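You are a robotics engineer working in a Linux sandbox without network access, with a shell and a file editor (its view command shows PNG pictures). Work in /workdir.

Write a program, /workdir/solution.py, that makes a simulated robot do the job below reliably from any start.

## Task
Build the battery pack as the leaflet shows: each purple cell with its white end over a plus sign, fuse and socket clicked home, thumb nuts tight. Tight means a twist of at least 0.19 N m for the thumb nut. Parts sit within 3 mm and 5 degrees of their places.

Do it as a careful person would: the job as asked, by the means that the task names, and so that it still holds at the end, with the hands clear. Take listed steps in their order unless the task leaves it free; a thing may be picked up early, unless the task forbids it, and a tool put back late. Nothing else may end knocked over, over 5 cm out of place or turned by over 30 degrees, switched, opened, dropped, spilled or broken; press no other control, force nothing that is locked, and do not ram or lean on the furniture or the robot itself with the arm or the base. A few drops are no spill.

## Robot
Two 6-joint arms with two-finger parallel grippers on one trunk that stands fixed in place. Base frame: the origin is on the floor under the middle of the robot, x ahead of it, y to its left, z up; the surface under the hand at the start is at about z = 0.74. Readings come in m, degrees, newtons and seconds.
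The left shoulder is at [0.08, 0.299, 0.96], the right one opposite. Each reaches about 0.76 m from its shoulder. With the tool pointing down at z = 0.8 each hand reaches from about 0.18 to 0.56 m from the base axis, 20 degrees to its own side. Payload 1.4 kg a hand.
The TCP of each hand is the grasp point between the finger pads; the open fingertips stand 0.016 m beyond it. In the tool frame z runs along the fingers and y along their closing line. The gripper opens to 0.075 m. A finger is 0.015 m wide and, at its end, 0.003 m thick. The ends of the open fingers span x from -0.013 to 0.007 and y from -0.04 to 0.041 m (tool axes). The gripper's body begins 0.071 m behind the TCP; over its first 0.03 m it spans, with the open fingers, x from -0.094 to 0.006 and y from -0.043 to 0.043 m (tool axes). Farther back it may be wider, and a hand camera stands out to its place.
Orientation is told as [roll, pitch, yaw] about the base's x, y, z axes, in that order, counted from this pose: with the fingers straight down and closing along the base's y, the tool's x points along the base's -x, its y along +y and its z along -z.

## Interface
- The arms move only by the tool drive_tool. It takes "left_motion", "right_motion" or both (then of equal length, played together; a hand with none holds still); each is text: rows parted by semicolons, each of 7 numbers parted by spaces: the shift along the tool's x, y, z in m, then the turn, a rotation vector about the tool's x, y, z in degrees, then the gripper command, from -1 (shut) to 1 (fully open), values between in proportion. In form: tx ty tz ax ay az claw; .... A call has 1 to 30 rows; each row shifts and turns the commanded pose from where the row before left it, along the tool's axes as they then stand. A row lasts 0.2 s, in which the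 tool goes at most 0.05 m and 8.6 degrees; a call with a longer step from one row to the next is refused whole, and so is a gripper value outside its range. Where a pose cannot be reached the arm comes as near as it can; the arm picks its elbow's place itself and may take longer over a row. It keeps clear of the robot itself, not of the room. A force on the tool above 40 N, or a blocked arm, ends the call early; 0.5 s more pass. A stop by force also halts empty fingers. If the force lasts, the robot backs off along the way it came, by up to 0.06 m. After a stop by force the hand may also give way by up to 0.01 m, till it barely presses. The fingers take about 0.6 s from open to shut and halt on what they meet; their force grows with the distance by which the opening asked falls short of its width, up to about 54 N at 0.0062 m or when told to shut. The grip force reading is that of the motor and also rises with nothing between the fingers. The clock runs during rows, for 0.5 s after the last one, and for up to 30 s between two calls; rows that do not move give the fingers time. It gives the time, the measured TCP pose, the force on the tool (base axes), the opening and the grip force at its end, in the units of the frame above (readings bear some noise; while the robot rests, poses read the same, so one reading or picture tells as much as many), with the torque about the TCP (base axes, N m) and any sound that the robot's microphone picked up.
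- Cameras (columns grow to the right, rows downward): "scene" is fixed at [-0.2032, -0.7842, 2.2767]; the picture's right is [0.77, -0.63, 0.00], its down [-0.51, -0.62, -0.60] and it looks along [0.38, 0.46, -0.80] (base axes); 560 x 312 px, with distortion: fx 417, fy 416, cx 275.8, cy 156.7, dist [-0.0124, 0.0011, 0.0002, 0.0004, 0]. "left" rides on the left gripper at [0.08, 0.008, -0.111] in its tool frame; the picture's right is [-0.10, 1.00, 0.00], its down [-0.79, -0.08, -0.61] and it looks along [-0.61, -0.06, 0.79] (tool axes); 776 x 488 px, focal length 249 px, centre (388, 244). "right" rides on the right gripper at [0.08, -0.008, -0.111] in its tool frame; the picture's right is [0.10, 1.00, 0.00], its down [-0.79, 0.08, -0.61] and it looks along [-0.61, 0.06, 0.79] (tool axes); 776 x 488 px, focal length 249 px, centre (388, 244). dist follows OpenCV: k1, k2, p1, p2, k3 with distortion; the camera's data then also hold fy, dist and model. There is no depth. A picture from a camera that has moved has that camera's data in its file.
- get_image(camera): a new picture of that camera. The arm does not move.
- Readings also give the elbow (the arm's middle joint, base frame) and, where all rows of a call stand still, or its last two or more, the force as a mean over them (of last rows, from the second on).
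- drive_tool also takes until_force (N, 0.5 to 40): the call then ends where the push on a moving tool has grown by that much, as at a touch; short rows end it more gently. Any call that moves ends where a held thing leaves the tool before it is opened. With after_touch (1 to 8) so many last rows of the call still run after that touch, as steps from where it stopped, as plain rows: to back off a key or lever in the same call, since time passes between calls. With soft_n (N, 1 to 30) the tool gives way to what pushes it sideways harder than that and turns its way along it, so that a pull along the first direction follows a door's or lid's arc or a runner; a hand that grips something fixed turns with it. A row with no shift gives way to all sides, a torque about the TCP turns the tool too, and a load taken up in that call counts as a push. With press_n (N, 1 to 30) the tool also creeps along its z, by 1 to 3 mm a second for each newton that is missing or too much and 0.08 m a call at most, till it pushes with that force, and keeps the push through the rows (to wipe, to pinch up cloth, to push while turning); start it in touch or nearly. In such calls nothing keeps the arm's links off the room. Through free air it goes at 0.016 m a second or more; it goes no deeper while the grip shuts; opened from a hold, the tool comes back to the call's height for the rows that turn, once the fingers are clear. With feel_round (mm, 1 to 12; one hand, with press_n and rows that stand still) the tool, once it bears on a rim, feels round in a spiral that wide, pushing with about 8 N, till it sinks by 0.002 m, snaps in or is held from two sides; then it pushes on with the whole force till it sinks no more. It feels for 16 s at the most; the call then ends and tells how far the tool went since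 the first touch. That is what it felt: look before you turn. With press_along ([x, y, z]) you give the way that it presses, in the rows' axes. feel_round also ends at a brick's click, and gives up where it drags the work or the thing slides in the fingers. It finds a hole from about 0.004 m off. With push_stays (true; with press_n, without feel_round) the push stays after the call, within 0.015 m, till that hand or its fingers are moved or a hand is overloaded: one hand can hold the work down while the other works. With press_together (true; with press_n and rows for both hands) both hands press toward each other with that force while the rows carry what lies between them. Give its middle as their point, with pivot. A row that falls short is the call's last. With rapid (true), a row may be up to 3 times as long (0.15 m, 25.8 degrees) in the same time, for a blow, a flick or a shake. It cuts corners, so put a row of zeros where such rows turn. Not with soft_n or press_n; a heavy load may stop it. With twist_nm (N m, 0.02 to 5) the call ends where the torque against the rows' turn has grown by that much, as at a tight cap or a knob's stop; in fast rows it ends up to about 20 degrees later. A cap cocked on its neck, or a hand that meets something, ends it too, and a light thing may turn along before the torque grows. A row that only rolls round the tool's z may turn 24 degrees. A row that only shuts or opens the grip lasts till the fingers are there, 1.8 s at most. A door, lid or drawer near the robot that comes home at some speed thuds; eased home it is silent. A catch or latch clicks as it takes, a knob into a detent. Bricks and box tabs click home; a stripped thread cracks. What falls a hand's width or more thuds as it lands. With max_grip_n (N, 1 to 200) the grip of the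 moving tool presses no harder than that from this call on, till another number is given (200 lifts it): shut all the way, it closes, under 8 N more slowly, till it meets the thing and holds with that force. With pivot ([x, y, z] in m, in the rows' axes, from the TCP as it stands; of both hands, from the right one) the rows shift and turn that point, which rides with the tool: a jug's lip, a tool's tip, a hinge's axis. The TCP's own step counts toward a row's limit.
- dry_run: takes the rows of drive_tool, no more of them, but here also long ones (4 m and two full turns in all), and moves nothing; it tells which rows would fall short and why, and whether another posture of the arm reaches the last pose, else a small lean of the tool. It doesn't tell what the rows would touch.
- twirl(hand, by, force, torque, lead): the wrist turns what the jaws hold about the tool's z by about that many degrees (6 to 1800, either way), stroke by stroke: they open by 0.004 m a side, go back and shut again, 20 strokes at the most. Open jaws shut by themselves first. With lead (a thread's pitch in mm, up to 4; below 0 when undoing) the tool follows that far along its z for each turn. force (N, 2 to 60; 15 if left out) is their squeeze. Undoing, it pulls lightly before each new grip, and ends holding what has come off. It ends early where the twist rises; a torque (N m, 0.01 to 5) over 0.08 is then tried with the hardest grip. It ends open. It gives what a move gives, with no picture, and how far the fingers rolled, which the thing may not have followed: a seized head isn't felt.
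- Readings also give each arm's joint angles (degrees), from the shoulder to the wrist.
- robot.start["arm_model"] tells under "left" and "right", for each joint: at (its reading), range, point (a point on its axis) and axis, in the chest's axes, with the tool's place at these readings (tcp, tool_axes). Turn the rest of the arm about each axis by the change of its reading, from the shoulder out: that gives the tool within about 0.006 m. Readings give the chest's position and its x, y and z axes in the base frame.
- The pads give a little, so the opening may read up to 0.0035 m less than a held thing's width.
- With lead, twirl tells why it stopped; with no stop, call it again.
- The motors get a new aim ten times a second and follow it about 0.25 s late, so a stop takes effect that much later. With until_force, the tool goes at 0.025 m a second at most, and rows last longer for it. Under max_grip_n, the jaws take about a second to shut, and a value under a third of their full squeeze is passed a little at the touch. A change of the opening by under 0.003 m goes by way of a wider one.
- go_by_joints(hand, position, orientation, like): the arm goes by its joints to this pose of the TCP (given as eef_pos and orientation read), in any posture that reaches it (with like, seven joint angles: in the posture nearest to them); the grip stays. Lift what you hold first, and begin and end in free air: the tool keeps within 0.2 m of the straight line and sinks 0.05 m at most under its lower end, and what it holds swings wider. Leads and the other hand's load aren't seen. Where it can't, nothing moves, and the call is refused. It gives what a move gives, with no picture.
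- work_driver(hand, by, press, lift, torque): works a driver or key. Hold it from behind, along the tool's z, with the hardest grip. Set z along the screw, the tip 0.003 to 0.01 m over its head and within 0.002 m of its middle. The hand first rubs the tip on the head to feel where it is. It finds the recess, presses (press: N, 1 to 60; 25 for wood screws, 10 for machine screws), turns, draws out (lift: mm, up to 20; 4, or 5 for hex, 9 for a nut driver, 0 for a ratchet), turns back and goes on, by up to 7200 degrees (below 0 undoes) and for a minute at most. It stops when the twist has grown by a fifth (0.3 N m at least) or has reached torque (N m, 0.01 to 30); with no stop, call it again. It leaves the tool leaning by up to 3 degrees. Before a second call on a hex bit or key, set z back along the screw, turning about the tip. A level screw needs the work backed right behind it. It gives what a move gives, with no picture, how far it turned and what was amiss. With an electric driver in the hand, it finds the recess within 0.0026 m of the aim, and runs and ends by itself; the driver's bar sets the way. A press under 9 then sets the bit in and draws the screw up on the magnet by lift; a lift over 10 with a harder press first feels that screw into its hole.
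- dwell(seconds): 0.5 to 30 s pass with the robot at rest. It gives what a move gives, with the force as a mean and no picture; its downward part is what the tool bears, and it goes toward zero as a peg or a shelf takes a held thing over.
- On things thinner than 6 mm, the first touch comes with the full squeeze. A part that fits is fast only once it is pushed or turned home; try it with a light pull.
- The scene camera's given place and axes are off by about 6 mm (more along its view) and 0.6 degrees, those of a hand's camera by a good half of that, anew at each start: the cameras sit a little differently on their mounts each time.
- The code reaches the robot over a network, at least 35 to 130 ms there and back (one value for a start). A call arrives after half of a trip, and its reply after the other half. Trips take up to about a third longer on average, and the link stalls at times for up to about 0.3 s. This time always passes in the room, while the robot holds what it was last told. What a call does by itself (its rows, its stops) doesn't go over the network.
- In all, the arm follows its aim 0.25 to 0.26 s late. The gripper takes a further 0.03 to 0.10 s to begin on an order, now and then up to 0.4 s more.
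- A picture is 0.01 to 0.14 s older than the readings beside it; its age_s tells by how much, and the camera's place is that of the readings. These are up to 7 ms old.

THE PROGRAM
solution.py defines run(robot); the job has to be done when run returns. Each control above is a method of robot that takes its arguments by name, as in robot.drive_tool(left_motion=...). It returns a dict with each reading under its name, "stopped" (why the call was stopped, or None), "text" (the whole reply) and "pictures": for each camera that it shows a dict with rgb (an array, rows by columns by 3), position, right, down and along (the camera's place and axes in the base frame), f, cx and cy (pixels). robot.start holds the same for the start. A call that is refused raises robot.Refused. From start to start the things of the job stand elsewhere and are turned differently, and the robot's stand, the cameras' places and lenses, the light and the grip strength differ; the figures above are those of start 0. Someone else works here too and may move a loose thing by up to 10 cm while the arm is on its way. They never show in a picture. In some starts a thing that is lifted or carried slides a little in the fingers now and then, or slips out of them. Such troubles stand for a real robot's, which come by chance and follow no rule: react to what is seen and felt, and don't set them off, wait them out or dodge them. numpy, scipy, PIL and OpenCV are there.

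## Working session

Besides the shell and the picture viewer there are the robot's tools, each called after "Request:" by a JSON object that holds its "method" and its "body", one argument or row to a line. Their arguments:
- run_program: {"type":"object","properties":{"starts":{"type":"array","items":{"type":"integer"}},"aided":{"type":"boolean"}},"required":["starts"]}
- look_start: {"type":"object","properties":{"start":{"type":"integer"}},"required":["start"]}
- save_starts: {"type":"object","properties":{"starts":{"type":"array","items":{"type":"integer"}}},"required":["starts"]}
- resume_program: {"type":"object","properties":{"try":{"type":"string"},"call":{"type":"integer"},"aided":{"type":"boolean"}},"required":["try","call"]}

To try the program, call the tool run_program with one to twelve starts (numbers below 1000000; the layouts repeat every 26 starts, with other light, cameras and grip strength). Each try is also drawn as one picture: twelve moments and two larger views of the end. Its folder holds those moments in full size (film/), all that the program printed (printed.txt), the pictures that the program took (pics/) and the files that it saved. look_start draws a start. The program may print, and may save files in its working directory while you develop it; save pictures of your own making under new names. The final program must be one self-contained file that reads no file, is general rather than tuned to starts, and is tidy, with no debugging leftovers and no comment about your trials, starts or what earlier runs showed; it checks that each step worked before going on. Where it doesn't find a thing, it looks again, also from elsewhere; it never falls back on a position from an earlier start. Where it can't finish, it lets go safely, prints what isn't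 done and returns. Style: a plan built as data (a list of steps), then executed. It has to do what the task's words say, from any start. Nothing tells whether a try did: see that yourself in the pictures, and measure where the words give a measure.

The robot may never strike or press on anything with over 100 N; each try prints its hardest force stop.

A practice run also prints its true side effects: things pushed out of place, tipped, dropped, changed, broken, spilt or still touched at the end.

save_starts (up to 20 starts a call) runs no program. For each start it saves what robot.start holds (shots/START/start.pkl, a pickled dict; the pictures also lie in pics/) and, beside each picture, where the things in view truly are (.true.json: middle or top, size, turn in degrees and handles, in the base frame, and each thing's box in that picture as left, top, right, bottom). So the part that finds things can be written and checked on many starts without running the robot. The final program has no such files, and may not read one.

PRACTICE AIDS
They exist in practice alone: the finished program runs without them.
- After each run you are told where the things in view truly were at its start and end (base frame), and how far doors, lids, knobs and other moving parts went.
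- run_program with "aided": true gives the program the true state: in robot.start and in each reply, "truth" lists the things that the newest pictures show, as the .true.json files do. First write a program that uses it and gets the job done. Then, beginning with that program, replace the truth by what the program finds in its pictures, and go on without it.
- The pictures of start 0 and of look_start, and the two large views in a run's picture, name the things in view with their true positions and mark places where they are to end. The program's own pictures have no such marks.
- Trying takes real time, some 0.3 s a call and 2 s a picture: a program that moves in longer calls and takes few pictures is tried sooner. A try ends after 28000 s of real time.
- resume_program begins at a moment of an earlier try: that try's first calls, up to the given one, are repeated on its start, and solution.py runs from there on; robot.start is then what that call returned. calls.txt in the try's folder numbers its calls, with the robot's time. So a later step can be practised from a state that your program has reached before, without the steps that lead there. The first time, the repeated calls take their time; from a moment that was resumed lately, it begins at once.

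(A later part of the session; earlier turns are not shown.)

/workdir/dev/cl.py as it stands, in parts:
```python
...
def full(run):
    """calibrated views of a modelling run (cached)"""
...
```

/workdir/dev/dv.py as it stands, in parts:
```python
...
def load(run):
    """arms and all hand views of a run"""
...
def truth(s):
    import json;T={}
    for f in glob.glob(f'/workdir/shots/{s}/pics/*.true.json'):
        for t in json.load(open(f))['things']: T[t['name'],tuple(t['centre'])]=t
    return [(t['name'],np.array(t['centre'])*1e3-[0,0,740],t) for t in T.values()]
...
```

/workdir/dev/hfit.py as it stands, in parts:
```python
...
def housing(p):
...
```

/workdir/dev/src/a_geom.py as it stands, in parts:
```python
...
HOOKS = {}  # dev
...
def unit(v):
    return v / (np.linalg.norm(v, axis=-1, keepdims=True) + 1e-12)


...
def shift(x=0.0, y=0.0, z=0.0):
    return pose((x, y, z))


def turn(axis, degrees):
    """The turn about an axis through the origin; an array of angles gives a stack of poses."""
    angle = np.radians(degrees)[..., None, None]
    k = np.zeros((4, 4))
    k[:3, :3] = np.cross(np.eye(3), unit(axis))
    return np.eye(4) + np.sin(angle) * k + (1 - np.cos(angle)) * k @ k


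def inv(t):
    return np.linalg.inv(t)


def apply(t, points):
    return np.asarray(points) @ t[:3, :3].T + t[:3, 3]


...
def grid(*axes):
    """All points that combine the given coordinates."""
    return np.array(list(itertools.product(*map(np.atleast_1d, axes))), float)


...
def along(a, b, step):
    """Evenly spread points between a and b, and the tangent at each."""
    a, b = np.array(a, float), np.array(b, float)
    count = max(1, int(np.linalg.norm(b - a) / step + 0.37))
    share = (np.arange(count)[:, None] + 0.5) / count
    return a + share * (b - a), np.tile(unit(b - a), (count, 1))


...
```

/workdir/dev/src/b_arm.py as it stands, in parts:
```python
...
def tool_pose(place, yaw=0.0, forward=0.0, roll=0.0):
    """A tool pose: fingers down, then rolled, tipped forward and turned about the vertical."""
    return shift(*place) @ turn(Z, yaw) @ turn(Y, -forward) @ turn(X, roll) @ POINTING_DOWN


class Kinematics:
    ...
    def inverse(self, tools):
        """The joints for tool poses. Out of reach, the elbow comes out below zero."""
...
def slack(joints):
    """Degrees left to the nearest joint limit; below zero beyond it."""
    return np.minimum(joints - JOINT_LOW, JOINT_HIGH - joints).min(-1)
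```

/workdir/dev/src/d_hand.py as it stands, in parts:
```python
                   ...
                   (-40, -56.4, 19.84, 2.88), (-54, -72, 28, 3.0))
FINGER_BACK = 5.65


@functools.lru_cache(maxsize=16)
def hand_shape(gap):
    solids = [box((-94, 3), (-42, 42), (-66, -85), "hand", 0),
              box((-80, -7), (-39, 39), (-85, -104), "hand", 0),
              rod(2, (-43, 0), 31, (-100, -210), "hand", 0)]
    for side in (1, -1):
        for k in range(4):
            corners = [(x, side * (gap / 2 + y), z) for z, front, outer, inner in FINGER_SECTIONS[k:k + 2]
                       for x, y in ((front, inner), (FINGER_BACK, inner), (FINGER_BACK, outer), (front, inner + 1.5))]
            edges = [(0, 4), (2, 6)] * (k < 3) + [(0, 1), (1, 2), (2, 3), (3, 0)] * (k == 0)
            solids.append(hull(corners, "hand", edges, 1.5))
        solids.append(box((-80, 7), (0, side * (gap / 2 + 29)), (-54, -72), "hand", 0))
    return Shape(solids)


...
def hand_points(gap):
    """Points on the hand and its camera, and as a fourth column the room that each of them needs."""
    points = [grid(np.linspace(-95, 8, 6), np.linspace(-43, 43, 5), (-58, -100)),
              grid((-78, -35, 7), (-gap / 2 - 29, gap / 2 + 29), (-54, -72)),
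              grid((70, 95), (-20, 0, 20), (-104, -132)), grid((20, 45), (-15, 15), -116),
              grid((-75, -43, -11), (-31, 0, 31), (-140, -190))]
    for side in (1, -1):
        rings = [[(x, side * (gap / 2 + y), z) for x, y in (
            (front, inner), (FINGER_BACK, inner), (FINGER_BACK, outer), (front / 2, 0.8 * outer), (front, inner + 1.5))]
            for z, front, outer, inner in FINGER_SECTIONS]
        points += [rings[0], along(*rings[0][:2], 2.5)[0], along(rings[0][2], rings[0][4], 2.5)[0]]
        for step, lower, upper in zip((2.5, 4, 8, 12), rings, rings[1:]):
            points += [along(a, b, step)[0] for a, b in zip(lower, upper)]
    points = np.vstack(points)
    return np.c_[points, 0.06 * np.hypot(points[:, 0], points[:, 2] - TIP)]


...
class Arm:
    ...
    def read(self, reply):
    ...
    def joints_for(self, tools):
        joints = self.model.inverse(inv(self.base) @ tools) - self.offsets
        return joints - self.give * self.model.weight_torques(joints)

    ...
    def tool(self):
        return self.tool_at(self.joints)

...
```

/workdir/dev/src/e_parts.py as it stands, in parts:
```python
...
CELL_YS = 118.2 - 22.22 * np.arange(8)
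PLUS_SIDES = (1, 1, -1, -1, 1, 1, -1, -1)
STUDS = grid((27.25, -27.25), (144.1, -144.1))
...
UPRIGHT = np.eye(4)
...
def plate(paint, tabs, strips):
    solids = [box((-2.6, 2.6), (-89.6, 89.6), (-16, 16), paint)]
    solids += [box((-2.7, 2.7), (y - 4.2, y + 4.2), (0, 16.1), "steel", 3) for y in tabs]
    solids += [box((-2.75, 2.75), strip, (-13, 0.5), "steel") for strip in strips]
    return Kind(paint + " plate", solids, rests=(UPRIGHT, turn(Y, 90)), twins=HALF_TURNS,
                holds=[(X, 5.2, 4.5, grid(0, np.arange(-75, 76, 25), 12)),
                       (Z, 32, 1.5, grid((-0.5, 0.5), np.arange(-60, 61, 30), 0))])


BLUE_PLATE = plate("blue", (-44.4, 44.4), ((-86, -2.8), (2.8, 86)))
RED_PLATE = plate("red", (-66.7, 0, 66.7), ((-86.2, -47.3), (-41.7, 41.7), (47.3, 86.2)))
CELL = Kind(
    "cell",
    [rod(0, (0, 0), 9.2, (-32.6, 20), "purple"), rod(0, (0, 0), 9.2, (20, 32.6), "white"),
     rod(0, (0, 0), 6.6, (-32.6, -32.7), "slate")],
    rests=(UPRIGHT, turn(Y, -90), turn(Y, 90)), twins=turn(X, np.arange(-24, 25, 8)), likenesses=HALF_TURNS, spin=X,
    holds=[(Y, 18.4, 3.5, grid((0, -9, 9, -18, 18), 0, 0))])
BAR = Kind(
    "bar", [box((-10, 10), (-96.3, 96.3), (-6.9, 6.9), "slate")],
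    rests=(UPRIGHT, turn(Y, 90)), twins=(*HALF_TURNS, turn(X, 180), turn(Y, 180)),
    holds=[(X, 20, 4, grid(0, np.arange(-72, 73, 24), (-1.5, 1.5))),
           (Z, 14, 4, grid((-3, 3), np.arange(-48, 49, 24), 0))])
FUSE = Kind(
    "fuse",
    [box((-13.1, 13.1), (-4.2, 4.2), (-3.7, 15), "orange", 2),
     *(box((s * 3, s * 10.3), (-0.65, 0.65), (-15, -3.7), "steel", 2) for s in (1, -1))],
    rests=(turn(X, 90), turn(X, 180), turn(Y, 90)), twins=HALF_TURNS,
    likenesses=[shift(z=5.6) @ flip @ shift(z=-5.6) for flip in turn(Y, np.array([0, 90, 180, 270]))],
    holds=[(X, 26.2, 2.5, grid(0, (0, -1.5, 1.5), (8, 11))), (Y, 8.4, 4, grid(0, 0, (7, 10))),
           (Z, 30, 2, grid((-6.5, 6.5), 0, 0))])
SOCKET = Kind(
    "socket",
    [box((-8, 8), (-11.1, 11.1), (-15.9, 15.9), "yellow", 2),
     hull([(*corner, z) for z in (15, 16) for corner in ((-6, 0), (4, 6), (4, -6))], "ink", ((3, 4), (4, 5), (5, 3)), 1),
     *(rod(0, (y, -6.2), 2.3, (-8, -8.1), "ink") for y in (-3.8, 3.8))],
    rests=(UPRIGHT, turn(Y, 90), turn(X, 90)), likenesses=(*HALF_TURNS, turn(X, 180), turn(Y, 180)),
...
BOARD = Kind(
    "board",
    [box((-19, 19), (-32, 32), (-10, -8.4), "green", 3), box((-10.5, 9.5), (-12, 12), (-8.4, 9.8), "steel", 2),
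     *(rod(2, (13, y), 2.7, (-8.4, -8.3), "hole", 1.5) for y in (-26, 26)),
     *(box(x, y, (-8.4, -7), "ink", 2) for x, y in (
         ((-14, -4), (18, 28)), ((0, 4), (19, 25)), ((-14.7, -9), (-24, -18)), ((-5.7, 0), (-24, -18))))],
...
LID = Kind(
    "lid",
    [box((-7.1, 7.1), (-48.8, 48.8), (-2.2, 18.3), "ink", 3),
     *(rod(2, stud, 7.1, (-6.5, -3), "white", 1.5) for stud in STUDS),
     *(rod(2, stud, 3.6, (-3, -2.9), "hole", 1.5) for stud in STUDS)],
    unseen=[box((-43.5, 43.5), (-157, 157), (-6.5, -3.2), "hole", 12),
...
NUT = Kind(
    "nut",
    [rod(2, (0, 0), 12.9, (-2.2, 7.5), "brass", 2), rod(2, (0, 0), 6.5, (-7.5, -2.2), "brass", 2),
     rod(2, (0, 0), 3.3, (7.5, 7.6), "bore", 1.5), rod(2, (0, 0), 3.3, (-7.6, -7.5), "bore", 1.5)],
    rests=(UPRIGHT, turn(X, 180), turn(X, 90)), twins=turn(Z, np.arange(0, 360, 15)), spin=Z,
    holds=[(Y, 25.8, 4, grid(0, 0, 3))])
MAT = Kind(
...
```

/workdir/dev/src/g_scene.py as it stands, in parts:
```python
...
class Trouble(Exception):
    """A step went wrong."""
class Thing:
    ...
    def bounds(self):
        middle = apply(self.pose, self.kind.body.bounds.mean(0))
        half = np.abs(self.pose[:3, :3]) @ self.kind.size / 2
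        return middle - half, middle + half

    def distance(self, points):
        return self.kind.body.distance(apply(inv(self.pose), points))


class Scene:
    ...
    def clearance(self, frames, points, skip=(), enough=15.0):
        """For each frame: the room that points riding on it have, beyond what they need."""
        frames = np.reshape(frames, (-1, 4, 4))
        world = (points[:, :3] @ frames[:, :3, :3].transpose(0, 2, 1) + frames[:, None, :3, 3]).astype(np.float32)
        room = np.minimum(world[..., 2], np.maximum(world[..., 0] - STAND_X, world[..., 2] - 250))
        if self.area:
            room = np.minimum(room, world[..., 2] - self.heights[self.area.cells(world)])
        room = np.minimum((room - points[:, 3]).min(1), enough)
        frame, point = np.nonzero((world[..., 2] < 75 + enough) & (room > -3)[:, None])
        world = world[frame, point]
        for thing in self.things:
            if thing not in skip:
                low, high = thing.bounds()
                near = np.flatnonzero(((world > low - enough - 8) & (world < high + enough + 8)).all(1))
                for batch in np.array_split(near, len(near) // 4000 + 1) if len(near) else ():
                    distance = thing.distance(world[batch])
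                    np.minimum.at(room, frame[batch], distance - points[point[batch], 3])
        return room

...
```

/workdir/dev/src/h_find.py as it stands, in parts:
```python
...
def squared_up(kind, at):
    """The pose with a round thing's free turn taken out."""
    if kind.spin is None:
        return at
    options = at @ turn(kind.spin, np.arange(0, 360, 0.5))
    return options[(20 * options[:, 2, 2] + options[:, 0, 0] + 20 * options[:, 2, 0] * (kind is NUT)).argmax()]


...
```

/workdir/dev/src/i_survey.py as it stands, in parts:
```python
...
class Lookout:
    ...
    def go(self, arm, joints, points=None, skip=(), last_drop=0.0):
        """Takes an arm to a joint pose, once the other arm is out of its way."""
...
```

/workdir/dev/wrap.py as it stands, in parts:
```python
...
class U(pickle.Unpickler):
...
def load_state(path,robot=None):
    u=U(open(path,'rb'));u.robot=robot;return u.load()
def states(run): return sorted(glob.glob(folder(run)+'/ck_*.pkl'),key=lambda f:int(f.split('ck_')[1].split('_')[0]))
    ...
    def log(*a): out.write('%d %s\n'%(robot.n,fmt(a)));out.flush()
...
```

View /workdir/v/a.png

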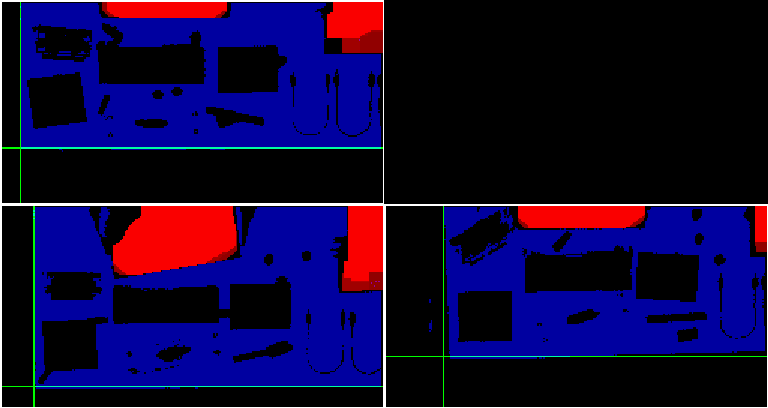

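```bash
cd /workdir/dev; python - <<'E'
p='/workdir/dev/src/e_parts.py';s=open(p).read()
s=s.replace("holds=[(X, 5.2, 4.5, grid(0, np.arange(-75, 76, 25), 12)),","holds=[(X, 5.2, 5, grid(0, np.arange(-78, 79, 26), 11.5)),")
s=s.replace("twins=turn(X, np.arange(-24, 25, 8))","twins=turn(X, np.arange(-32, 33, 8))").replace("holds=[(Y, 18.4, 3.5,","holds=[(Y, 18.4, 4.5,")
s=s.replace("(X, 20, 4, grid(0, np.arange(-72, 73, 24), (-1.5, 1.5)))","(X, 20, 5, grid(0, np.arange(-72, 73, 24), (-1.5, 1.5)))")
s=s.replace("holds=[(X, 26.2, 2.5, grid(0, (0, -1.5, 1.5), (8, 11)))","holds=[(X, 26.2, 3.5, grid(0, (0, -1.5, 1.5), (5, 8)))")
s=s.replace("holds=[(Y, 25.8, 4, grid(0, 0, 3))]","holds=[(Y, 25.8, 5, grid(0, 0, 3))]")
open(p,'w').write(s)
E
cat > src/j_plan.py <<'E'
from i_survey import *  # dev

# ---------------------------------------------------------------- choosing grasps

TAKING_MARGINS = (7.0, 4.5, 2.5)
LEAVING_MARGINS = (4.0, 2.2, 1.3)
REGRASP_COST = 3.5
LIFT = 45.0


class Grasps:
    """The ways to hold a kind of thing: tool poses in its frame, with the width held and a cost."""

    def __init__(self, kind):
        tilts = np.arange(0, 360, 7.5)
        corner = 4 * np.minimum(np.abs(np.sin(np.radians(tilts))), np.abs(np.cos(np.radians(tilts))))
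        tools, widths, costs = [], [], []
        for (axis, width, depth, points), sign, shallow in itertools.product(kind.holds, (1, -1), (0, 1.7)):
            y, z = sign * axis, np.roll(axis, 1)
            facing = pose(axes=np.array([np.cross(y, z), y, z]).T) @ turn(Y, tilts)
            facing[:, :3, 3] = facing[:, :3, 2] * (depth - shallow - corner - TIP)[:, None]
            hand = hand_points(width + 4)[::3, :3]
            for point in points:
                own = shift(*point) @ facing
                inside = (hand @ own[:, :3, :3].transpose(0, 2, 1) + own[:, None, :3, 3]).reshape(-1, 3)
                own = own[kind.body.distance(inside).reshape(len(own), -1).min(1) > 1]
                tools.append(own)
                widths += [width] * len(own)
                costs += [0.5 * shallow + (np.linalg.norm(point) / (0.3 * kind.size.max() + 10)) ** 2] * len(own)
        self.tools, self.widths, self.costs = np.concatenate(tools), np.array(widths), np.array(costs)


grasps_of = functools.lru_cache(maxsize=None)(Grasps)


def away(tool):
    """The way up that keeps each finger in its own plane."""
    return unit(Z - tool[:3, 1] * tool[2, 1])


def effort(arm, tools):
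    """What it costs to work with the tool there; infinite where the arm can't, or can't lift from there."""
    costs = np.full(tools.shape[:-2], np.inf, np.float32)
    tips = tools[..., 2, 3] + TIP * tools[..., 2, 2] - 5.5 * np.abs(tools[..., 2, 0])
    possible = (tools[..., 2, 2] < -0.45) & (tools[..., 2, 0] > -0.68) & (tips > 0.5)
    tools = tools[possible]
    joints = arm.joints_for(tools)
    room = np.minimum(slack(joints), slack(arm.joints_for(shift(z=LIFT) @ tools)) + 3)
    tilt = np.degrees(np.arccos(np.minimum(-tools[:, 2, 2], 1)))
    cost = (np.maximum(32 - joints[:, 2], 0) / 11) ** 2 + (np.maximum(14 - room, 0) / 9) ** 2 + (tilt / 45) ** 2
    costs[possible] = np.where(room > 4, cost, np.inf)
    return costs


def tightness(scene, tool, width, margins, skip):
    """The cost of the things that crowd the hand at a grasp, and the opening at which it is least."""
    frames = np.array([shift(*height * away(tool)) @ tool for height in (0, 7, 16, 30)])
    best = np.inf, width + 2 * margins[-1]
    for margin in margins:
        room = scene.clearance(frames, hand_points(width + 2 * margin), skip, 4).min()
        cost = (max(3 - room, 0) / 1.6) ** 2 + 0.5 * (1 - margin / margins[0]) ** 2 * margins[0] / 2
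        best = min(best, (cost if room > 0.2 else np.inf, width + 2 * margin))
        if room > 3 or room < -8:
            break
    return best


class Station:
    """Poses in which a thing may be taken or left, and the cost of that by arm, pose and grasp.

    A cost counts the things that are in the hand's way only once it has been checked."""

    def __init__(self, scene, arms, thing, poses, costs, margins, usable=None):
        self.scene, self.thing, self.poses, self.margins = scene, thing, np.array(poses), margins
        self.grasps, self.checked = grasps_of(thing.kind), {}
        self.costs = np.full((len(arms), len(poses), len(self.grasps.costs)), np.inf, np.float32)
        for a, arm in enumerate(arms):
            chosen = np.arange(len(self.grasps.costs)) if usable is None else np.flatnonzero(usable[a])
            for p in np.array_split(np.arange(len(poses)), len(poses) * len(chosen) // 50000 + 1):
                tools = self.poses[p, None] @ self.grasps.tools[chosen]
                self.costs[a][np.ix_(p, chosen)] = effort(arm, tools) + np.array(costs)[p, None]
        self.least = self.costs.min(1)

    def check(self, p, g):
        """Counts in what crowds the hand. Tells whether that was new."""
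        if (p, g) in self.checked:
            return False
        cost, self.checked[p, g] = tightness(self.scene, self.poses[p] @ self.grasps.tools[g],
                                             self.grasps.widths[g], self.margins, [self.thing])
        self.costs[:, p, g] += cost
        self.least[:, g] = self.costs[:, :, g].min(1)
        return True

    def check_best(self, a, g):
        """Checks poses till the best one for that arm and grasp is known. Tells whether anything was new."""
        fresh = False
        while np.isfinite(self.least[a, g]) and self.check(self.costs[a, :, g].argmin(), g):
            fresh = True
        return fresh


class Move:
    """An arm takes a thing and leaves it: in its seat or, if that can't be done with one grasp, at a spare place."""

    def __init__(self, arm, a, g, source, target, spare=None):
        p = source.costs[a, :, g].argmin()
        self.arm, self.thing, self.width = arm, source.thing, source.grasps.widths[g]
        self.grasp = inv(self.thing.pose) @ source.poses[p] @ source.grasps.tools[g]
        self.opening = source.checked[p, g]
        self.spare = None if spare is None else target.poses[spare] @ inv(source.poses[p]) @ self.thing.pose
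        log("  move", arm.side, "spare" if spare is not None else "direct", "w", self.width, "open", self.opening, "costs", source.least[a, g], target.least[a, g] if spare is None else target.costs[a, spare, g], "joints", arm.joints_for(self.thing.pose @ self.grasp).round(), "checks", len(source.checked), len(target.checked), "" if spare is None else self.spare[:3, 3].round())  # dev


def spare_places(scene, thing, near, count=700):
    """Poses on bare bench, clear of all things, in which the thing can lie; and their costs."""
    kind, random = thing.kind, np.random.default_rng(len(scene.things) + int(thing.place[0]))
    cells = np.argwhere(scene.bare > 16) * scene.area.step + scene.area.low
    cells = cells[(cells[:, 0] < 600) & (np.linalg.norm(cells - near[:2], axis=1) < 450)]
    rests = random.choice(len(kind.rests), 6 * count, p=unit(np.r_[3.0, np.ones(len(kind.rests) - 1)]) ** 2)
    poses = turn(Z, random.uniform(0, 360, len(rests))) @ np.array(kind.rests)[rests]
    poses[:, :2, 3] += cells[random.integers(len(cells), size=len(rests))]
    corners = np.c_[grid(*kind.body.bounds.T), np.zeros(8)]
    skin = np.vstack([corners, kind.skin[::len(kind.skin) // 25 + 1]])
    world = skin[:, :3] @ poses[:, :3, :3].transpose(0, 2, 1) + poses[:, None, :3, 3]
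    good = np.flatnonzero(scene.bare[scene.area.cells(world)].min(1) > 8)
    for other in scene.things:
        if other is not thing:
            good = good[other.distance(world[good].reshape(-1, 3)).reshape(len(good), -1).min(1) > 16]
    good = good[:count]
    return poses[good], 2.5 * (rests[good] > 0) + np.linalg.norm(poses[good, :2, 3] - near[:2], axis=1) / 500


def plan_move(scene, arms, thing, seat, aside=False):
    """The next move that takes the thing toward its seat; with `aside`, one to a spare place."""
    kind, holding = thing.kind, grasps_of(thing.kind).costs
    turns = [UPRIGHT] if kind.spin is None else kind.twins
    source = Station(scene, arms, thing, thing.pose @ turns, np.zeros(len(turns)), TAKING_MARGINS)
    target = Station(scene, arms, thing, *seat.options(), LEAVING_MARGINS)

    def best(costs):
        return np.unravel_index(costs.argmin(), costs.shape)

    direct = np.inf
    while not aside:
        costs = source.least + target.least + holding
        a, g = best(costs)
        if costs[a, g] == np.inf or not (source.check_best(a, g) or target.check_best(a, g)):
            direct = costs[a, g]
            break
    ends = []
    for station in (source, target):
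        while station.least.min() < np.inf and station.check_best(*best(station.least + holding)):
            pass
        ends.append(station.least + holding)
    if direct > ends[0].min() + ends[1].min() + REGRASP_COST:
        usable = (ends[0] < ends[0].min() + 6) | (ends[1] < ends[1].min() + 6)
        spare = Station(scene, arms, thing, *spare_places(scene, thing, (thing.place + seat.place) / 2),
                        TAKING_MARGINS, usable)
        turned = np.linalg.norm(spare.poses[:, 2, :3] - seat.pose[2, :3], axis=1)
        some = np.flatnonzero(usable.any(0))
        while len(spare.poses):
            first, second = (spare.costs[..., some] + (station.least + holding)[:, None, some]
                             for station in (source, target))
            costs = first.min((0, 2)) + np.minimum(second.min((0, 2)), 40 + 20 * turned) + REGRASP_COST
            p = costs.argmin()
            if costs[p] >= direct:
                break
            (a1, g1), (a2, g2) = ((a, some[g]) for a, g in (best(first[:, p]), best(second[:, p])))
            if not (source.check_best(a1, g1) or target.check_best(a2, g2) or spare.check(p, g1) or spare.check(p, g2)):
                log("  relay", costs[p], "direct", direct, "then", arms[a2].side, spare.costs[a2, p, g2], target.least[a2, g2])  # dev
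                return Move(arms[a1], a1, g1, source, spare, p)
    if direct == np.inf:
        raise Trouble("no grasp takes the %s to its place" % kind.name)
    return Move(arms[a], a, g, source, target)


class Seat:
    """Where a part belongs, and how it may be let go there.

    entry: the height over the seat from which it can touch the housing. drops: the heights over the seat
    at which it may be let go. leans: the angles by which its far side may then be up, about the pivot."""

    def __init__(self, name, kind, place, yaw=0.0, entry=15.0, drops=(0,), leans=(0,), pivot=(0, 0, 0)):
        self.name, self.kind, self.local = name, kind, shift(*place) @ turn(Z, yaw)
        self.entry, self.drops, self.leans, self.pivot = entry, drops, leans, np.array(pivot, float)
        self.housing = None

    @property
    def pose(self):
        return self.housing.pose @ self.local

    @property
    def place(self):
        return self.pose[:3, 3]

    def options(self):
        """The poses in which the part may be let go, and their costs."""
        poses, costs = [], []
        for drop, lean in itertools.product(self.drops, self.leans):
            leaning = shift(*self.pivot) @ turn(Y, -lean) @ shift(*-self.pivot)
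            poses.append(shift(z=drop) @ self.pose @ leaning @ self.kind.twins)
            costs += [drop / 5 + (lean / 6) ** 2] * len(self.kind.twins)
        return np.concatenate(poses), costs


SEATS = [
    Seat("blue plate", BLUE_PLATE, (36.6, 40.45, 23.6), 0, 34, (0, 2, 4, 7), (0, 3, 6, 9, 12), (-2.6, 0, -16)),
    Seat("red plate", RED_PLATE, (-36.6, 40.45, 23.6), 0, 34, (0, 2, 4, 7), (0, 2.5, 5), (-2.6, 0, 6)),
    *(Seat("cell %d" % (i + 1), CELL, (0, y, 16.8), 90 - 90 * side, 32, (2, 4, 6, 8, 10))
      for i, (y, side) in enumerate(zip(CELL_YS, PLUS_SIDES))),
    Seat("bar", BAR, (0, 42.2, 33.4), 0, 15, (0, 2, 4), (0, 3, 6, 9), (0, 0, -6.9)),
    Seat("fuse", FUSE, (-22.2, -74.6, 24), 0, 12, (0, 2, 4, 6), (0, 3, 6), (0, 0, -10)),
    Seat("socket", SOCKET, (-30.8, -103.75, 23.5), 0, 22, (0, 3, 6), (0, 3), (0, 0, 0)),
    Seat("board", BOARD, (18, -94.45, 29.5), 0, 12, (0, 2)),
    Seat("lid", LID, (0, 0, 47.9), 0, 16, (0, 2), (0, 3, 6, 9), (-27, 0, -6.5)),
    *(Seat("nut %d" % (i + 1), NUT, (*stud, 52.4), 0, 13, (11,)) for i, stud in enumerate(STUDS[[0, 3, 1, 2]]))]
E
cat > p1.py <<'E'
from wrap import *
from j_plan import *
def L(*a): print(' '.join('%.1f'%x if isinstance(x,(float,np.floating)) else str(x) for x in a))
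a_geom.HOOKS['log']=L
for run in sys.argv[1:]:
    w=load_state(states(run)[0]);sc=w.scene;done=[];print(run,w.housing.place)
    for seat in SEATS:
        seat.housing=w.housing
        if seat.kind is CELL and seat.name[-1] not in '1458': 
            th=min([t for t in sc.things if t.kind is seat.kind and t not in done],key=lambda t:np.linalg.norm(t.place-seat.place));th.pose=seat.pose;done.append(th);continue
        th=min([t for t in sc.things if t.kind is seat.kind and t not in done],key=lambda t:np.linalg.norm(t.place-seat.place));t0=time.time();print(seat.name,th.place.round(),end='')
        try:
            for k in range(3):
                m=plan_move(sc,w.arms,th,seat)
                if m.spare is None: break
                th.pose=squared_up(th.kind,m.spare)
        except Trouble as e: print(e)
        th.pose=seat.pose;done.append(th)
        if time.time()-t0>4: print('   time',round(time.time()-t0))
E
export OMP_NUM_THREADS=1 OPENBLAS_NUM_THREADS=1; timeout 550 python p1.py 017_start4
```

```text
017_start4 [ 568.  -123.2    2. ]
blue plate [683. 203.  21.]  move left direct w 5.2 open 19.2 costs 0.7 6.6 joints [ 1. 66. 36. 52. 31. 56.] checks 4 51 
red plate [645. 181.  21.]  move left direct w 5.2 open 19.2 costs 0.7 1.7 joints [-6. 63. 43. 45. 28. 48.] checks 7 383 
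cell 1 [665. -69.   8.]no grasp takes the cell to its place
   time 12
cell 4 [386. 165.  12.]  relay 8.3 direct inf then right 0.2 2.5
  move left spare w 18.4 open 32.4 costs 0.3 0.1 joints [-22.  39.  88.  48.  -1. -23.] checks 518 2 [455.  30.   9.]
  move right direct w 18.4 open 32.4 costs 0.1 2.5 joints [ 38.  60.  51.  56.  -7. -17.] checks 150 1910 
   time 32
cell 5 [466. 209.  13.]  move left direct w 18.4 open 32.4 costs 1.0 4.7 joints [-18.  29. 115.  -5. -11. -16.] checks 483 1936 
   time 16Traceback (most recent call last):
  File "/workdir/dev/p1.py", line 11, in <module>
    th=min([t for t in sc.things if t.kind is seat.kind and t not in done],key=lambda t:np.linalg.norm(t.place-seat.place));t0=time.time();print(seat.name,th.place.round(),end='')
ValueError: min() iterable argument is empty
```

```bash
cd /workdir/dev; python - <<'E'
p='/workdir/dev/src/j_plan.py';s=open(p).read()
s=s.replace('''def tightness(scene,''','''def crowding(room):
    return np.where(room > 0.2, (np.maximum(3 - room, 0) / 1.6) ** 2, np.inf)


def tightness(scene,''')
s=s.replace('''        cost = (max(3 - room, 0) / 1.6) ** 2 + 0.5 * (1 - margin / margins[0]) ** 2 * margins[0] / 2
        best = min(best, (cost if room > 0.2 else np.inf, width + 2 * margin))
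''','''        best = min(best, (float(crowding(room)) + (margins[0] - margin) ** 2 / margins[0] / 4, width + 2 * margin))
''')
s=s.replace('''    A cost counts the things that are in the hand's way only once it has been checked."""''','''    Till it has been checked, a cost counts only what is in the way of the fingers' corners."""''')
s=s.replace('''        self.least = self.costs.min(1)

    def check(self''','''        self.crowding = np.zeros(self.costs.shape[1:], np.float32)
        for width in set(self.grasps.widths) if usable is None else ():
            p, g = np.nonzero(np.isfinite(self.costs).any(0) & (self.grasps.widths == width))
            corners = hand_points(width + 2 * margins[-1])[-FINGER_CORNERS:]
            self.crowding[p, g] = crowding(scene.clearance(self.poses[p] @ self.grasps.tools[g], corners, [thing], 3))
        self.costs += self.crowding
        self.least = self.costs.min(1)

    def check(self''')
s=s.replace("        self.costs[:, p, g] += cost\n","        self.costs[:, p, g] += max(cost - self.crowding[p, g], 0) if cost < np.inf else cost\n")
s=s.replace('''    entry: the height over the seat from which it can touch the housing. drops: the heights over the seat
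    at which it may be let go. leans: the angles by which its far side may then be up, about the pivot."""''','''    entry: the height over the seat from which it can touch the housing. drops: where it may be let go,
    as (y, z) from the seat. leans: the angles by which its far side may then be up, about the pivot."""''')
s=s.replace("drops=(0,), leans","drops=((0, 0),), leans")
s=s.replace('''        for drop, lean in itertools.product(self.drops, self.leans):''','''        for (aside, drop), lean in itertools.product(self.drops, self.leans):''')
s=s.replace('''            poses.append(shift(z=drop) @ self.pose @ leaning @ self.kind.twins)
            costs += [drop / 5 + (lean / 6) ** 2]''','''            poses.append(self.housing.pose @ shift(0, aside, drop) @ self.local @ leaning @ self.kind.twins)
            costs += [abs(aside) / 4 + drop / 5 + (lean / 6) ** 2]''')
a=s.index('SEATS = [')
s=s[:a]+'''CELL_DROPS = np.vstack([grid(0, (2, 4, 6, 8, 10)), grid((-2, 2), (5, 8)), grid((-4, 4), 8.5)])
SEATS = [
    Seat("blue plate", BLUE_PLATE, (36.6, 40.45, 23.6), 0, 34, grid(0, (0, 2, 4, 7)), (0, 3, 6, 9, 12), (-2.6, 0, -16)),
    Seat("red plate", RED_PLATE, (-36.6, 40.45, 23.6), 0, 34, grid(0, (0, 2, 4, 7)), (0, 2.5, 5), (-2.6, 0, 6)),
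    *(Seat("cell %d" % (i + 1), CELL, (0, CELL_YS[i], 16.8), 90 - 90 * PLUS_SIDES[i], 32, CELL_DROPS)
      for i in (0, 7, 1, 6, 2, 5, 3, 4)),
    Seat("bar", BAR, (0, 42.2, 33.4), 0, 15, grid(0, (0, 2, 4)), (0, 3, 6, 9), (0, 0, -6.9)),
    Seat("fuse", FUSE, (-22.2, -74.6, 24), 0, 12, grid(0, (0, 2, 4, 6)), (0, 3, 6), (0, 0, -10)),
    Seat("socket", SOCKET, (-30.8, -103.75, 23.5), 0, 22, grid(0, (0, 3, 6)), (0, 3)),
    Seat("board", BOARD, (18, -94.45, 29.5), 0, 12, grid(0, (0, 2))),
    Seat("lid", LID, (0, 0, 47.9), 0, 16, grid(0, (0, 2)), (0, 3, 6, 9), (-27, 0, -6.5)),
    *(Seat("nut %d" % (i + 1), NUT, (*stud, 52.4), 0, 13, grid(0, 11)) for i, stud in enumerate(STUDS[[0, 3, 1, 2]]))]
'''
open(p,'w').write(s)
p='/workdir/dev/src/d_hand.py';s=open(p).read()
s=s.replace('''        points += [rings[0], along(*rings[0][:2], 2.5)[0], along(rings[0][2], rings[0][4], 2.5)[0]]
''','''        corners += [np.array(ring)[[2, 4]] for ring in rings[:4]]
        points += [rings[0], along(*rings[0][:2], 2.5)[0], along(rings[0][2], rings[0][4], 2.5)[0]]
''').replace('''    for side in (1, -1):
        rings = [[''','''    corners = []
    for side in (1, -1):
        rings = [[''').replace("    points = np.vstack(points)\n","    points = np.vstack(points + corners)\n").replace("FINGER_BACK = 5.65\n","FINGER_BACK = 5.65\nFINGER_CORNERS = 16\n")
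s=s.replace('''and as a fourth column the room that each of them needs."""''','''the fingers' corners last; a fourth column has the room that each needs."""''')
open(p,'w').write(s)
p='/workdir/dev/src/g_scene.py';s=open(p).read()
s=s.replace('''        room = np.minimum((room - points[:, 3]).min(1), enough)''','''        room = (room - points[:, 3]).min(1, initial=enough)''')
open(p,'w').write(s)
p='/workdir/dev/p1.py';s=open(p).read()
s=s.replace("        if seat.kind is CELL and seat.name[-1] not in '1458': ","        if not [t for t in sc.things if t.kind is seat.kind and t not in done]: print(seat.name,'MISSING');continue\n        if seat.kind is CELL and seat.name[-1] not in '1258':")
open(p,'w').write(s)
E
export OMP_NUM_THREADS=1 OPENBLAS_NUM_THREADS=1; (timeout 550 python p1.py 017_start4 > /tmp/o1 2>&1 & timeout 550 python p1.py 017_start7 > /tmp/o2 2>&1; wait; cat /tmp/o1 /tmp/o2)
```

```text
017_start4 [ 568.  -123.2    2. ]
blue plate [683. 203.  21.]  move left direct w 5.2 open 19.2 costs 0.7 6.6 joints [ 1. 66. 36. 52. 31. 56.] checks 2 4 
red plate [645. 181.  21.]  move left direct w 5.2 open 19.2 costs 0.7 1.7 joints [-6. 63. 43. 45. 28. 48.] checks 2 2 
cell 1 [665. -69.   8.]no grasp takes the cell to its place
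cell 8 [387. 123.  12.]  relay 10.5 direct inf then right 0.2 4.3
  move left spare w 18.4 open 32.4 costs 1.4 0.1 joints [-28.  42.  84.  50.  -1. -29.] checks 2 2 [455.  15.   9.]
  move right direct w 18.4 open 32.4 costs 0.1 4.3 joints [ 37.  63.  44.  67. -15. -63.] checks 21 128 
   time 5
cell 2 [467. 167.  13.]  move left direct w 18.4 open 32.4 costs 0.8 3.6 joints [-23.  33. 103.  12. -12. -21.] checks 14 84 
cell 5 MISSING
bar [ 419. -451.    7.]  move right direct w 20 open 34.0 costs 0.1 0.4 joints [ -8.  35. 106.  32.  13. -97.] checks 7 2 
fuse [ 614. -598.    2.]no grasp takes the fuse to its place
socket [ 591. -454.   22.]no grasp takes the socket to its place
board [ 365. -489.    9.]  move right direct w 24 open 38.0 costs 0.1 0.1 joints [-34.  31. 105.  31. -12. -39.] checks 2 1 
lid [ 418. -138.   18.]  move right direct w 14.2 open 28.2 costs 0.0 0.4 joints [ 35.  43.  82.  57.   6. -70.] checks 2 2 
nut 1 [ 563. -393.   13.]  move right direct w 25.8 open 39.8 costs 0.7 2.9 joints [-14.  45.  85.  16. -12. -13.] checks 4 2 
nut 2 [ 518. -392.   12.]  move right direct w 25.8 open 39.8 costs 0.0 2.2 joints [-10.  67.  37.  79.  -0. -32.] checks 2 1 
nut 3 [ 674. -526.    6.]  move right direct w 25.8 open 39.8 costs 1.4 2.9 joints [-20.  77.  24.  40.   4.   3.] checks 4 2 
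nut 4 [ 754. -515.    6.]no grasp takes the nut to its place
017_start7 [ 460.6 -140.6    2. ]
blue plate [535. 160.  21.]  move left direct w 5.2 open 19.2 costs 0.4 1.5 joints [-7. 60. 46. 75. 30. 92.] checks 2 2 
red plate [492. 168.  21.]  move left direct w 5.2 open 19.2 costs 0.1 0.9 joints [-13.  48.  67.  63.  15.  85.] checks 2 2 
cell 1 [375.  98.  12.]  move right direct w 18.4 open 32.4 costs 0.3 3.4 joints [52. 63. 42. 63. 12. 52.] checks 25 148 
cell 8 [295. 101.  12.]  move right direct w 18.4 open 27.4 costs 2.7 4.4 joints [  70.   56.   59.   67.    9. -110.] checks 6 171 
   time 4
cell 2 [377. 140.  13.]  move left direct w 18.4 open 32.4 costs 0.3 3.1 joints [-26.  31. 104.  32.  -6. -26.] checks 6 77 
cell 5 [212. 240.   9.]  move left direct w 18.4 open 32.4 costs 0.1 3.9 joints [-21.  10. 139.  34.  12.  54.] checks 25 52 
bar [ 260. -423.    8.]  move right direct w 20 open 34.0 costs 0.0 0.0 joints [-40.  19. 126.  31.  -1.  58.] checks 1 2 
fuse [ 460. -495.   11.]  relay 72.8 direct inf then left inf inf
  move right spare w 26.2 open 40.2 costs 0.1 0.8 joints [-32.  60.  51.  69.  -5.  51.] checks 79 2528 [ 360. -340.    4.]
  relay 72.8 direct inf then left inf inf
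  move right spare w 26.2 open 40.2 costs 0.0 0.1 joints [ -5.  35. 100.  43.  -0. -11.] checks 100 3070 [ 360. -320.    4.]
  relay 72.8 direct inf then left inf inf
  move right spare w 26.2 open 40.2 costs 0.0 0.1 joints [  5.  30. 108.  39.  -0. -59.] checks 78 2549 [ 355. -315.    4.]
   time 117
socket [ 596. -624.   16.]no grasp takes the socket to its place
board [ 561. -537.   11.]  move right direct w 20 open 34.0 costs 0.3 0.2 joints [-22.  68.  35.  56.  14.  29.] checks 1 2 
lid [ 324. -117.   18.]  move right direct w 14.2 open 28.2 costs 0.0 0.0 joints [ 42.  32. 100.  46.  -1. -49.] checks 1 1 
nut 1 [ 429. -324.    8.]  move right direct w 25.8 open 39.8 costs 0.2 2.3 joints [-5. 36. 94. 46. 10. 83.] checks 10 2 
nut 2 [ 435. -408.   13.]  move right direct w 25.8 open 39.8 costs 0.0 2.2 joints [-13.  47.  74.  55.  -0. -14.] checks 1 1 
nut 3 [ 407. -496.   13.]  move right direct w 25.8 open 39.8 costs 0.0 2.2 joints [-26.  46.  76.  53.  -2. -32.] checks 1 1 
nut 4 [ 416. -564.   13.]  move right direct w 25.8 open 39.8 costs 0.0 2.2 joints [-31.  56.  58.  65.  -1. -60.] checks 1 2 
```

```bash
cd /workdir/dev; cat > p2.py <<'E'
from wrap import *
from dv import truth
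from j_plan import *
for s in range(13):
    T=truth(s);o=[]
    for n,c,d in T:
        r=min(np.hypot(c[0]-60,c[1]-300),np.hypot(c[0]-60,c[1]+300))
        if r>610 or (d['tilt']>8 and 'cell' not in n): o.append('%s r%d (%d,%d) y%d t%d'%(n.split()[-1],r,c[0],c[1],d['yaw'],d['tilt']))
    print(s,sum(n=='thumb nut' for n,c,d in T),'; '.join(o))
w=load_state(states('017_start4')[0]);a=w.arms[1];m=a.model;print(m.lengths,m.tool_offset,m.foot)
R=pickle.load(open('/workdir/shots/0/start.pkl','rb'));print(R['arm_model']['right']['range'],R['arm_model']['right']['at'])
for t in (0,20,30,35,40,45,50,53,56,60,65):
    r=np.arange(400,760.);q=m.inverse(np.array([tool_pose((60+x,-300,3+5.5*np.sin(np.radians(t))),0,t)@shift(z=-16) for x in r]));print(t,[int(r[q[:,2]>e].max()) for e in(9,13,17,25,32)],end='; ')
E
python p2.py
```

```text
0 1 cell r629 (670,145) y147 t0; board r334 (387,-231) y-72 t20; fuse r625 (661,-125) y-67 t90
1 1 cell r662 (659,18) y-45 t0; fuse r513 (572,-255) y-52 t97
2 1 plate r613 (673,303) y-98 t0; fuse r498 (558,-286) y74 t90
3 1 fuse r405 (465,-318) y-116 t90
4 1 cell r644 (666,-81) y45 t0; plate r639 (690,189) y-61 t0; fuse r620 (601,-603) y116 t90; nut r646 (663,-534) y-66 t0
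5 1 fuse r379 (438,-271) y-15 t90
6 1 board r309 (337,-162) y49 t21; fuse r439 (495,-239) y-38 t90
7 1 fuse r454 (475,-486) y95 t90; socket r630 (610,-609) y-57 t0
8 1 fuse r463 (486,-482) y-95 t90; socket r623 (621,-573) y-166 t0; nut r488 (440,-607) y38 t44
9 1 board r325 (348,-452) y93 t32; fuse r479 (533,-381) y-12 t90
10 1 board r299 (298,-482) y113 t15; fuse r691 (741,-419) y167 t90
11 1 board r564 (560,-37) y129 t10; fuse r474 (514,-438) y-127 t90
12 1 fuse r437 (468,-457) y99 t90
[ 20.05 264.03 252.17  74.05] [ 43.96  -0.02 166.28] [  60.2 -300.   219.9]
[[-148.0, 173.0], [-88.0, 118.0], [0.0, 0.0], [2.0, 175.0], [-88.0, 88.0], [2.0, 178.0], [-118.0, 118.0]] [-16.1, 6.25, 0.0, 101.15, 73.15, 90.38, -15.49]
0 [489, 487, 485, 478, 470]; 20 [579, 577, 575, 568, 561]; 30 [624, 622, 620, 613, 605]; 35 [645, 643, 641, 634, 627]; 40 [665, 664, 661, 655, 647]; 45 [685, 683, 680, 674, 666]; 50 [702, 701, 698, 692, 684]; 53 [712, 710, 708, 701, 694]; 56 [721, 720, 717, 711, 703]; 60 [732, 731, 728, 722, 714]; 65 [744, 742, 740, 733, 726]; 
```

```bash
cd /workdir/dev; cat > p3.py <<'E'
from wrap import *
from j_plan import *
def why(sc,tool,gap,skip):
    P=hand_points(gap);Wd=apply(tool,P[:,:3]);r=[((Wd[:,2]-sc.heights[sc.area.cells(Wd)])-P[:,3],'ground')]+[(t.distance(Wd)-P[:,3],t.kind.name) for t in sc.things if t not in skip]
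    d,n=min(r,key=lambda x:x[0].min());return '%s %.1f at %s'%(n,d.min(),P[d.argmin(),:3].round())
def table(sc,w,th,poses,costs,margins,n=6):
    st=Station(sc,w.arms,th,poses,costs,margins);G=st.grasps
    kin=np.array([effort(a,st.poses[:,None]@G.tools) for a in w.arms]);print(' kin ok',np.isfinite(kin).sum(),'corner ok',np.isfinite(st.costs).sum())
    seen=set()
    for i in np.argsort((kin+G.costs+np.array(costs)[:,None]).ravel())[:np.isfinite(kin).sum()]:
        a,p,g=np.unravel_index(i,kin.shape);T=st.poses[p]@G.tools[g];tilt=round(np.degrees(np.arccos(-T[2,2]))/7.5);key=(G.widths[g],tilt,np.sign(T[1,2].round(1)))
        c=tightness(sc,T,G.widths[g],margins,[th])[0]
        if (key,np.isfinite(c)) in seen or (key,True) in seen: continue
        seen.add((key,bool(np.isfinite(c))));print('  arm',a,'w',G.widths[g],'z',T[:3,2].round(2),'x',T[2,0].round(2),'kin %.1f tight %.1f'%(kin[a,p,g],c),why(sc,T,G.widths[g]+2*margins[-1],[th]))
        if len(seen)>=n: break
if __name__=='__main__':
    w=load_state(states(sys.argv[1])[0]);sc=w.scene;name=sys.argv[2];done=[]
    for seat in SEATS:
        seat.housing=w.housing;C=[t for t in sc.things if t.kind is seat.kind and t not in done]
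        if not C: continue
        th=min(C,key=lambda t:np.linalg.norm(t.place-seat.place))
        if seat.name==name: break
        th.pose=seat.pose;done.append(th)
    print(th.pose.round(2)[:3].tolist());turns=[UPRIGHT] if th.kind.spin is None else th.kind.twins
    if 's' in sys.argv[3]: table(sc,w,th,th.pose@turns,np.zeros(len(turns)),TAKING_MARGINS,int(sys.argv[4]))
    if 't' in sys.argv[3]: table(sc,w,th,*seat.options(),LEAVING_MARGINS,int(sys.argv[4]))
E
export OMP_NUM_THREADS=1 OPENBLAS_NUM_THREADS=1; python p3.py 017_start4 socket st 4;  python p3.py 017_start7 fuse t 22; python p3.py 017_start4 "cell 1" s 4
```

```text
[[-0.75, -0.66, 0.02, 591.24], [-0.66, 0.75, -0.01, -454.08], [-0.0, -0.02, -1.0, 21.9]]
 kin ok 36 corner ok 14
  arm 1 w 16.0 z [ 0.3 -0.3 -0.9] x -0.4 kin 0.3 tight inf mat -0.7 at [ 6. 14. 12.]
  arm 1 w 22.2 z [ 0.3  0.2 -0.9] x -0.39 kin 0.4 tight inf mat -0.5 at [-3. 16. 16.]
  arm 1 w 22.2 z [ 0.4  0.3 -0.9] x -0.5 kin 0.5 tight 3.7 mat 0.2 at [-3. 16. 16.]
  arm 1 w 16.0 z [ 0.3 -0.4 -0.8] x -0.52 kin 0.5 tight inf mat -1.0 at [ 6. 14. 12.]
 kin ok 973 corner ok 451
  arm 1 w 16.0 z [-0. -0. -1.] x 0.0 kin 0.0 tight inf housing -1.8 at [-14.  11.   7.]
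  arm 1 w 22.2 z [ 0.1  0.  -1. ] x -0.13 kin 0.0 tight inf housing -0.9 at [-6. 14. 15.]
  arm 1 w 16.0 z [-0.   0.1 -1. ] x -0.13 kin 0.0 tight inf housing -1.6 at [-12.  11.   9.]
  arm 1 w 16.0 z [ 0.  -0.1 -1. ] x -0.13 kin 0.0 tight inf housing -1.6 at [-12. -11.   9.]
[[1.0, -0.01, 0.08, 460.2], [0.08, 0.04, -1.0, -495.44], [0.01, 1.0, 0.04, 11.21]]
 kin ok 7746 corner ok 3660
  arm 1 w 26.2 z [-0. -0. -1.] x -0.0 kin 0.0 tight inf housing -0.1 at [  6. -17.  15.]
  arm 1 w 26.2 z [ 0.   0.1 -1. ] x -0.13 kin 0.0 tight inf housing -0.1 at [ 6. 17. 15.]
  arm 1 w 26.2 z [-0.  -0.1 -1. ] x 0.13 kin 0.0 tight inf bar -2.0 at [-19. -15.   0.]
  arm 1 w 8.4 z [-0. -0. -1.] x 0.0 kin 0.0 tight 0.0 housing 4.9 at [ 6. 11.  3.]
  arm 1 w 8.4 z [ 0.1 -0.  -1. ] x -0.13 kin 0.0 tight 0.0 housing 4.9 at [ 6. 11.  3.]
  arm 1 w 26.2 z [ 0.   0.3 -1. ] x -0.26 kin 0.1 tight inf housing -0.1 at [ 6. 17. 15.]
  arm 1 w 26.2 z [-0.  -0.3 -1. ] x 0.26 kin 0.1 tight inf bar -3.2 at [-19. -15.   0.]
  arm 1 w 26.2 z [ 0.   0.1 -1. ] x 0.13 kin 0.0 tight 2.3 housing 0.8 at [ -3. -17.  16.]
  arm 1 w 8.4 z [ 0.3 -0.  -1. ] x -0.26 kin 0.1 tight 0.0 housing 4.7 at [ 6. 11.  2.]
  arm 1 w 26.2 z [ 0.   0.3 -1. ] x 0.26 kin 0.1 tight 2.3 housing 0.8 at [ -3. -17.  16.]
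  arm 1 w 26.2 z [ 0.   0.4 -0.9] x 0.38 kin 0.2 tight 3.4 housing 0.2 at [ -4. -17.  12.]
  arm 1 w 26.2 z [-0.  -0.4 -0.9] x 0.38 kin 0.3 tight inf bar -5.9 at [-22. -16.  -3.]
  arm 1 w 8.4 z [ 0.4 -0.  -0.9] x -0.38 kin 0.2 tight 0.0 housing 4.7 at [ 6. 11.  2.]
  arm 1 w 26.2 z [ 0.   0.5 -0.9] x -0.5 kin 0.4 tight inf housing -0.6 at [ 6. 18. 12.]
  arm 1 w 26.2 z [-0.  -0.5 -0.9] x 0.5 kin 0.4 tight inf bar -6.8 at [-28. -17.  -9.]
  arm 1 w 26.2 z [-0. -0. -1.] x 0.0 kin 0.0 tight 1.7 housing 1.2 at [ 6. 17. 16.]
  arm 1 w 8.4 z [ 0.5 -0.  -0.9] x -0.5 kin 0.4 tight 0.2 housing 4.6 at [ 6. 11. -0.]
  arm 1 w 26.2 z [-0.  -0.1 -1. ] x -0.13 kin 0.0 tight 1.7 housing 1.2 at [  6. -17.  16.]
  arm 1 w 26.2 z [ 0.   0.6 -0.8] x -0.61 kin 0.7 tight inf housing -0.6 at [ 6. 18. 12.]
  arm 1 w 26.2 z [-0.  -0.6 -0.8] x 0.61 kin 0.7 tight inf bar -9.8 at [-95. -22. -58.]
  arm 1 w 8.4 z [ 0.6 -0.  -0.8] x -0.61 kin 0.7 tight 0.2 housing 4.1 at [ 6. 11. -0.]
  arm 1 w 26.2 z [-0.  -0.3 -1. ] x -0.26 kin 0.3 tight 1.7 housing 1.2 at [  6. -17.  16.]
[[-0.73, -0.69, 0.01, 664.98], [0.69, -0.73, -0.01, -68.75], [0.01, -0.0, 1.0, 8.35]]
 kin ok 258 corner ok 1
  arm 1 w 18.4 z [ 0.5  0.2 -0.8] x -0.21 kin 0.6 tight inf blue plate -4.1 at [  7. -41. -54.]
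  arm 1 w 18.4 z [ 0.5  0.  -0.8] x 0.34 kin 0.6 tight inf housing -5.4 at [-95. -22. -58.]
  arm 1 w 18.4 z [ 0.5  0.1 -0.9] x 0.22 kin 0.6 tight inf blue plate -6.0 at [-27.  26. -36.]
  arm 1 w 18.4 z [ 0.6 -0.1 -0.8] x 0.45 kin 0.7 tight inf housing -13.0 at [-95. -22. -58.]
```

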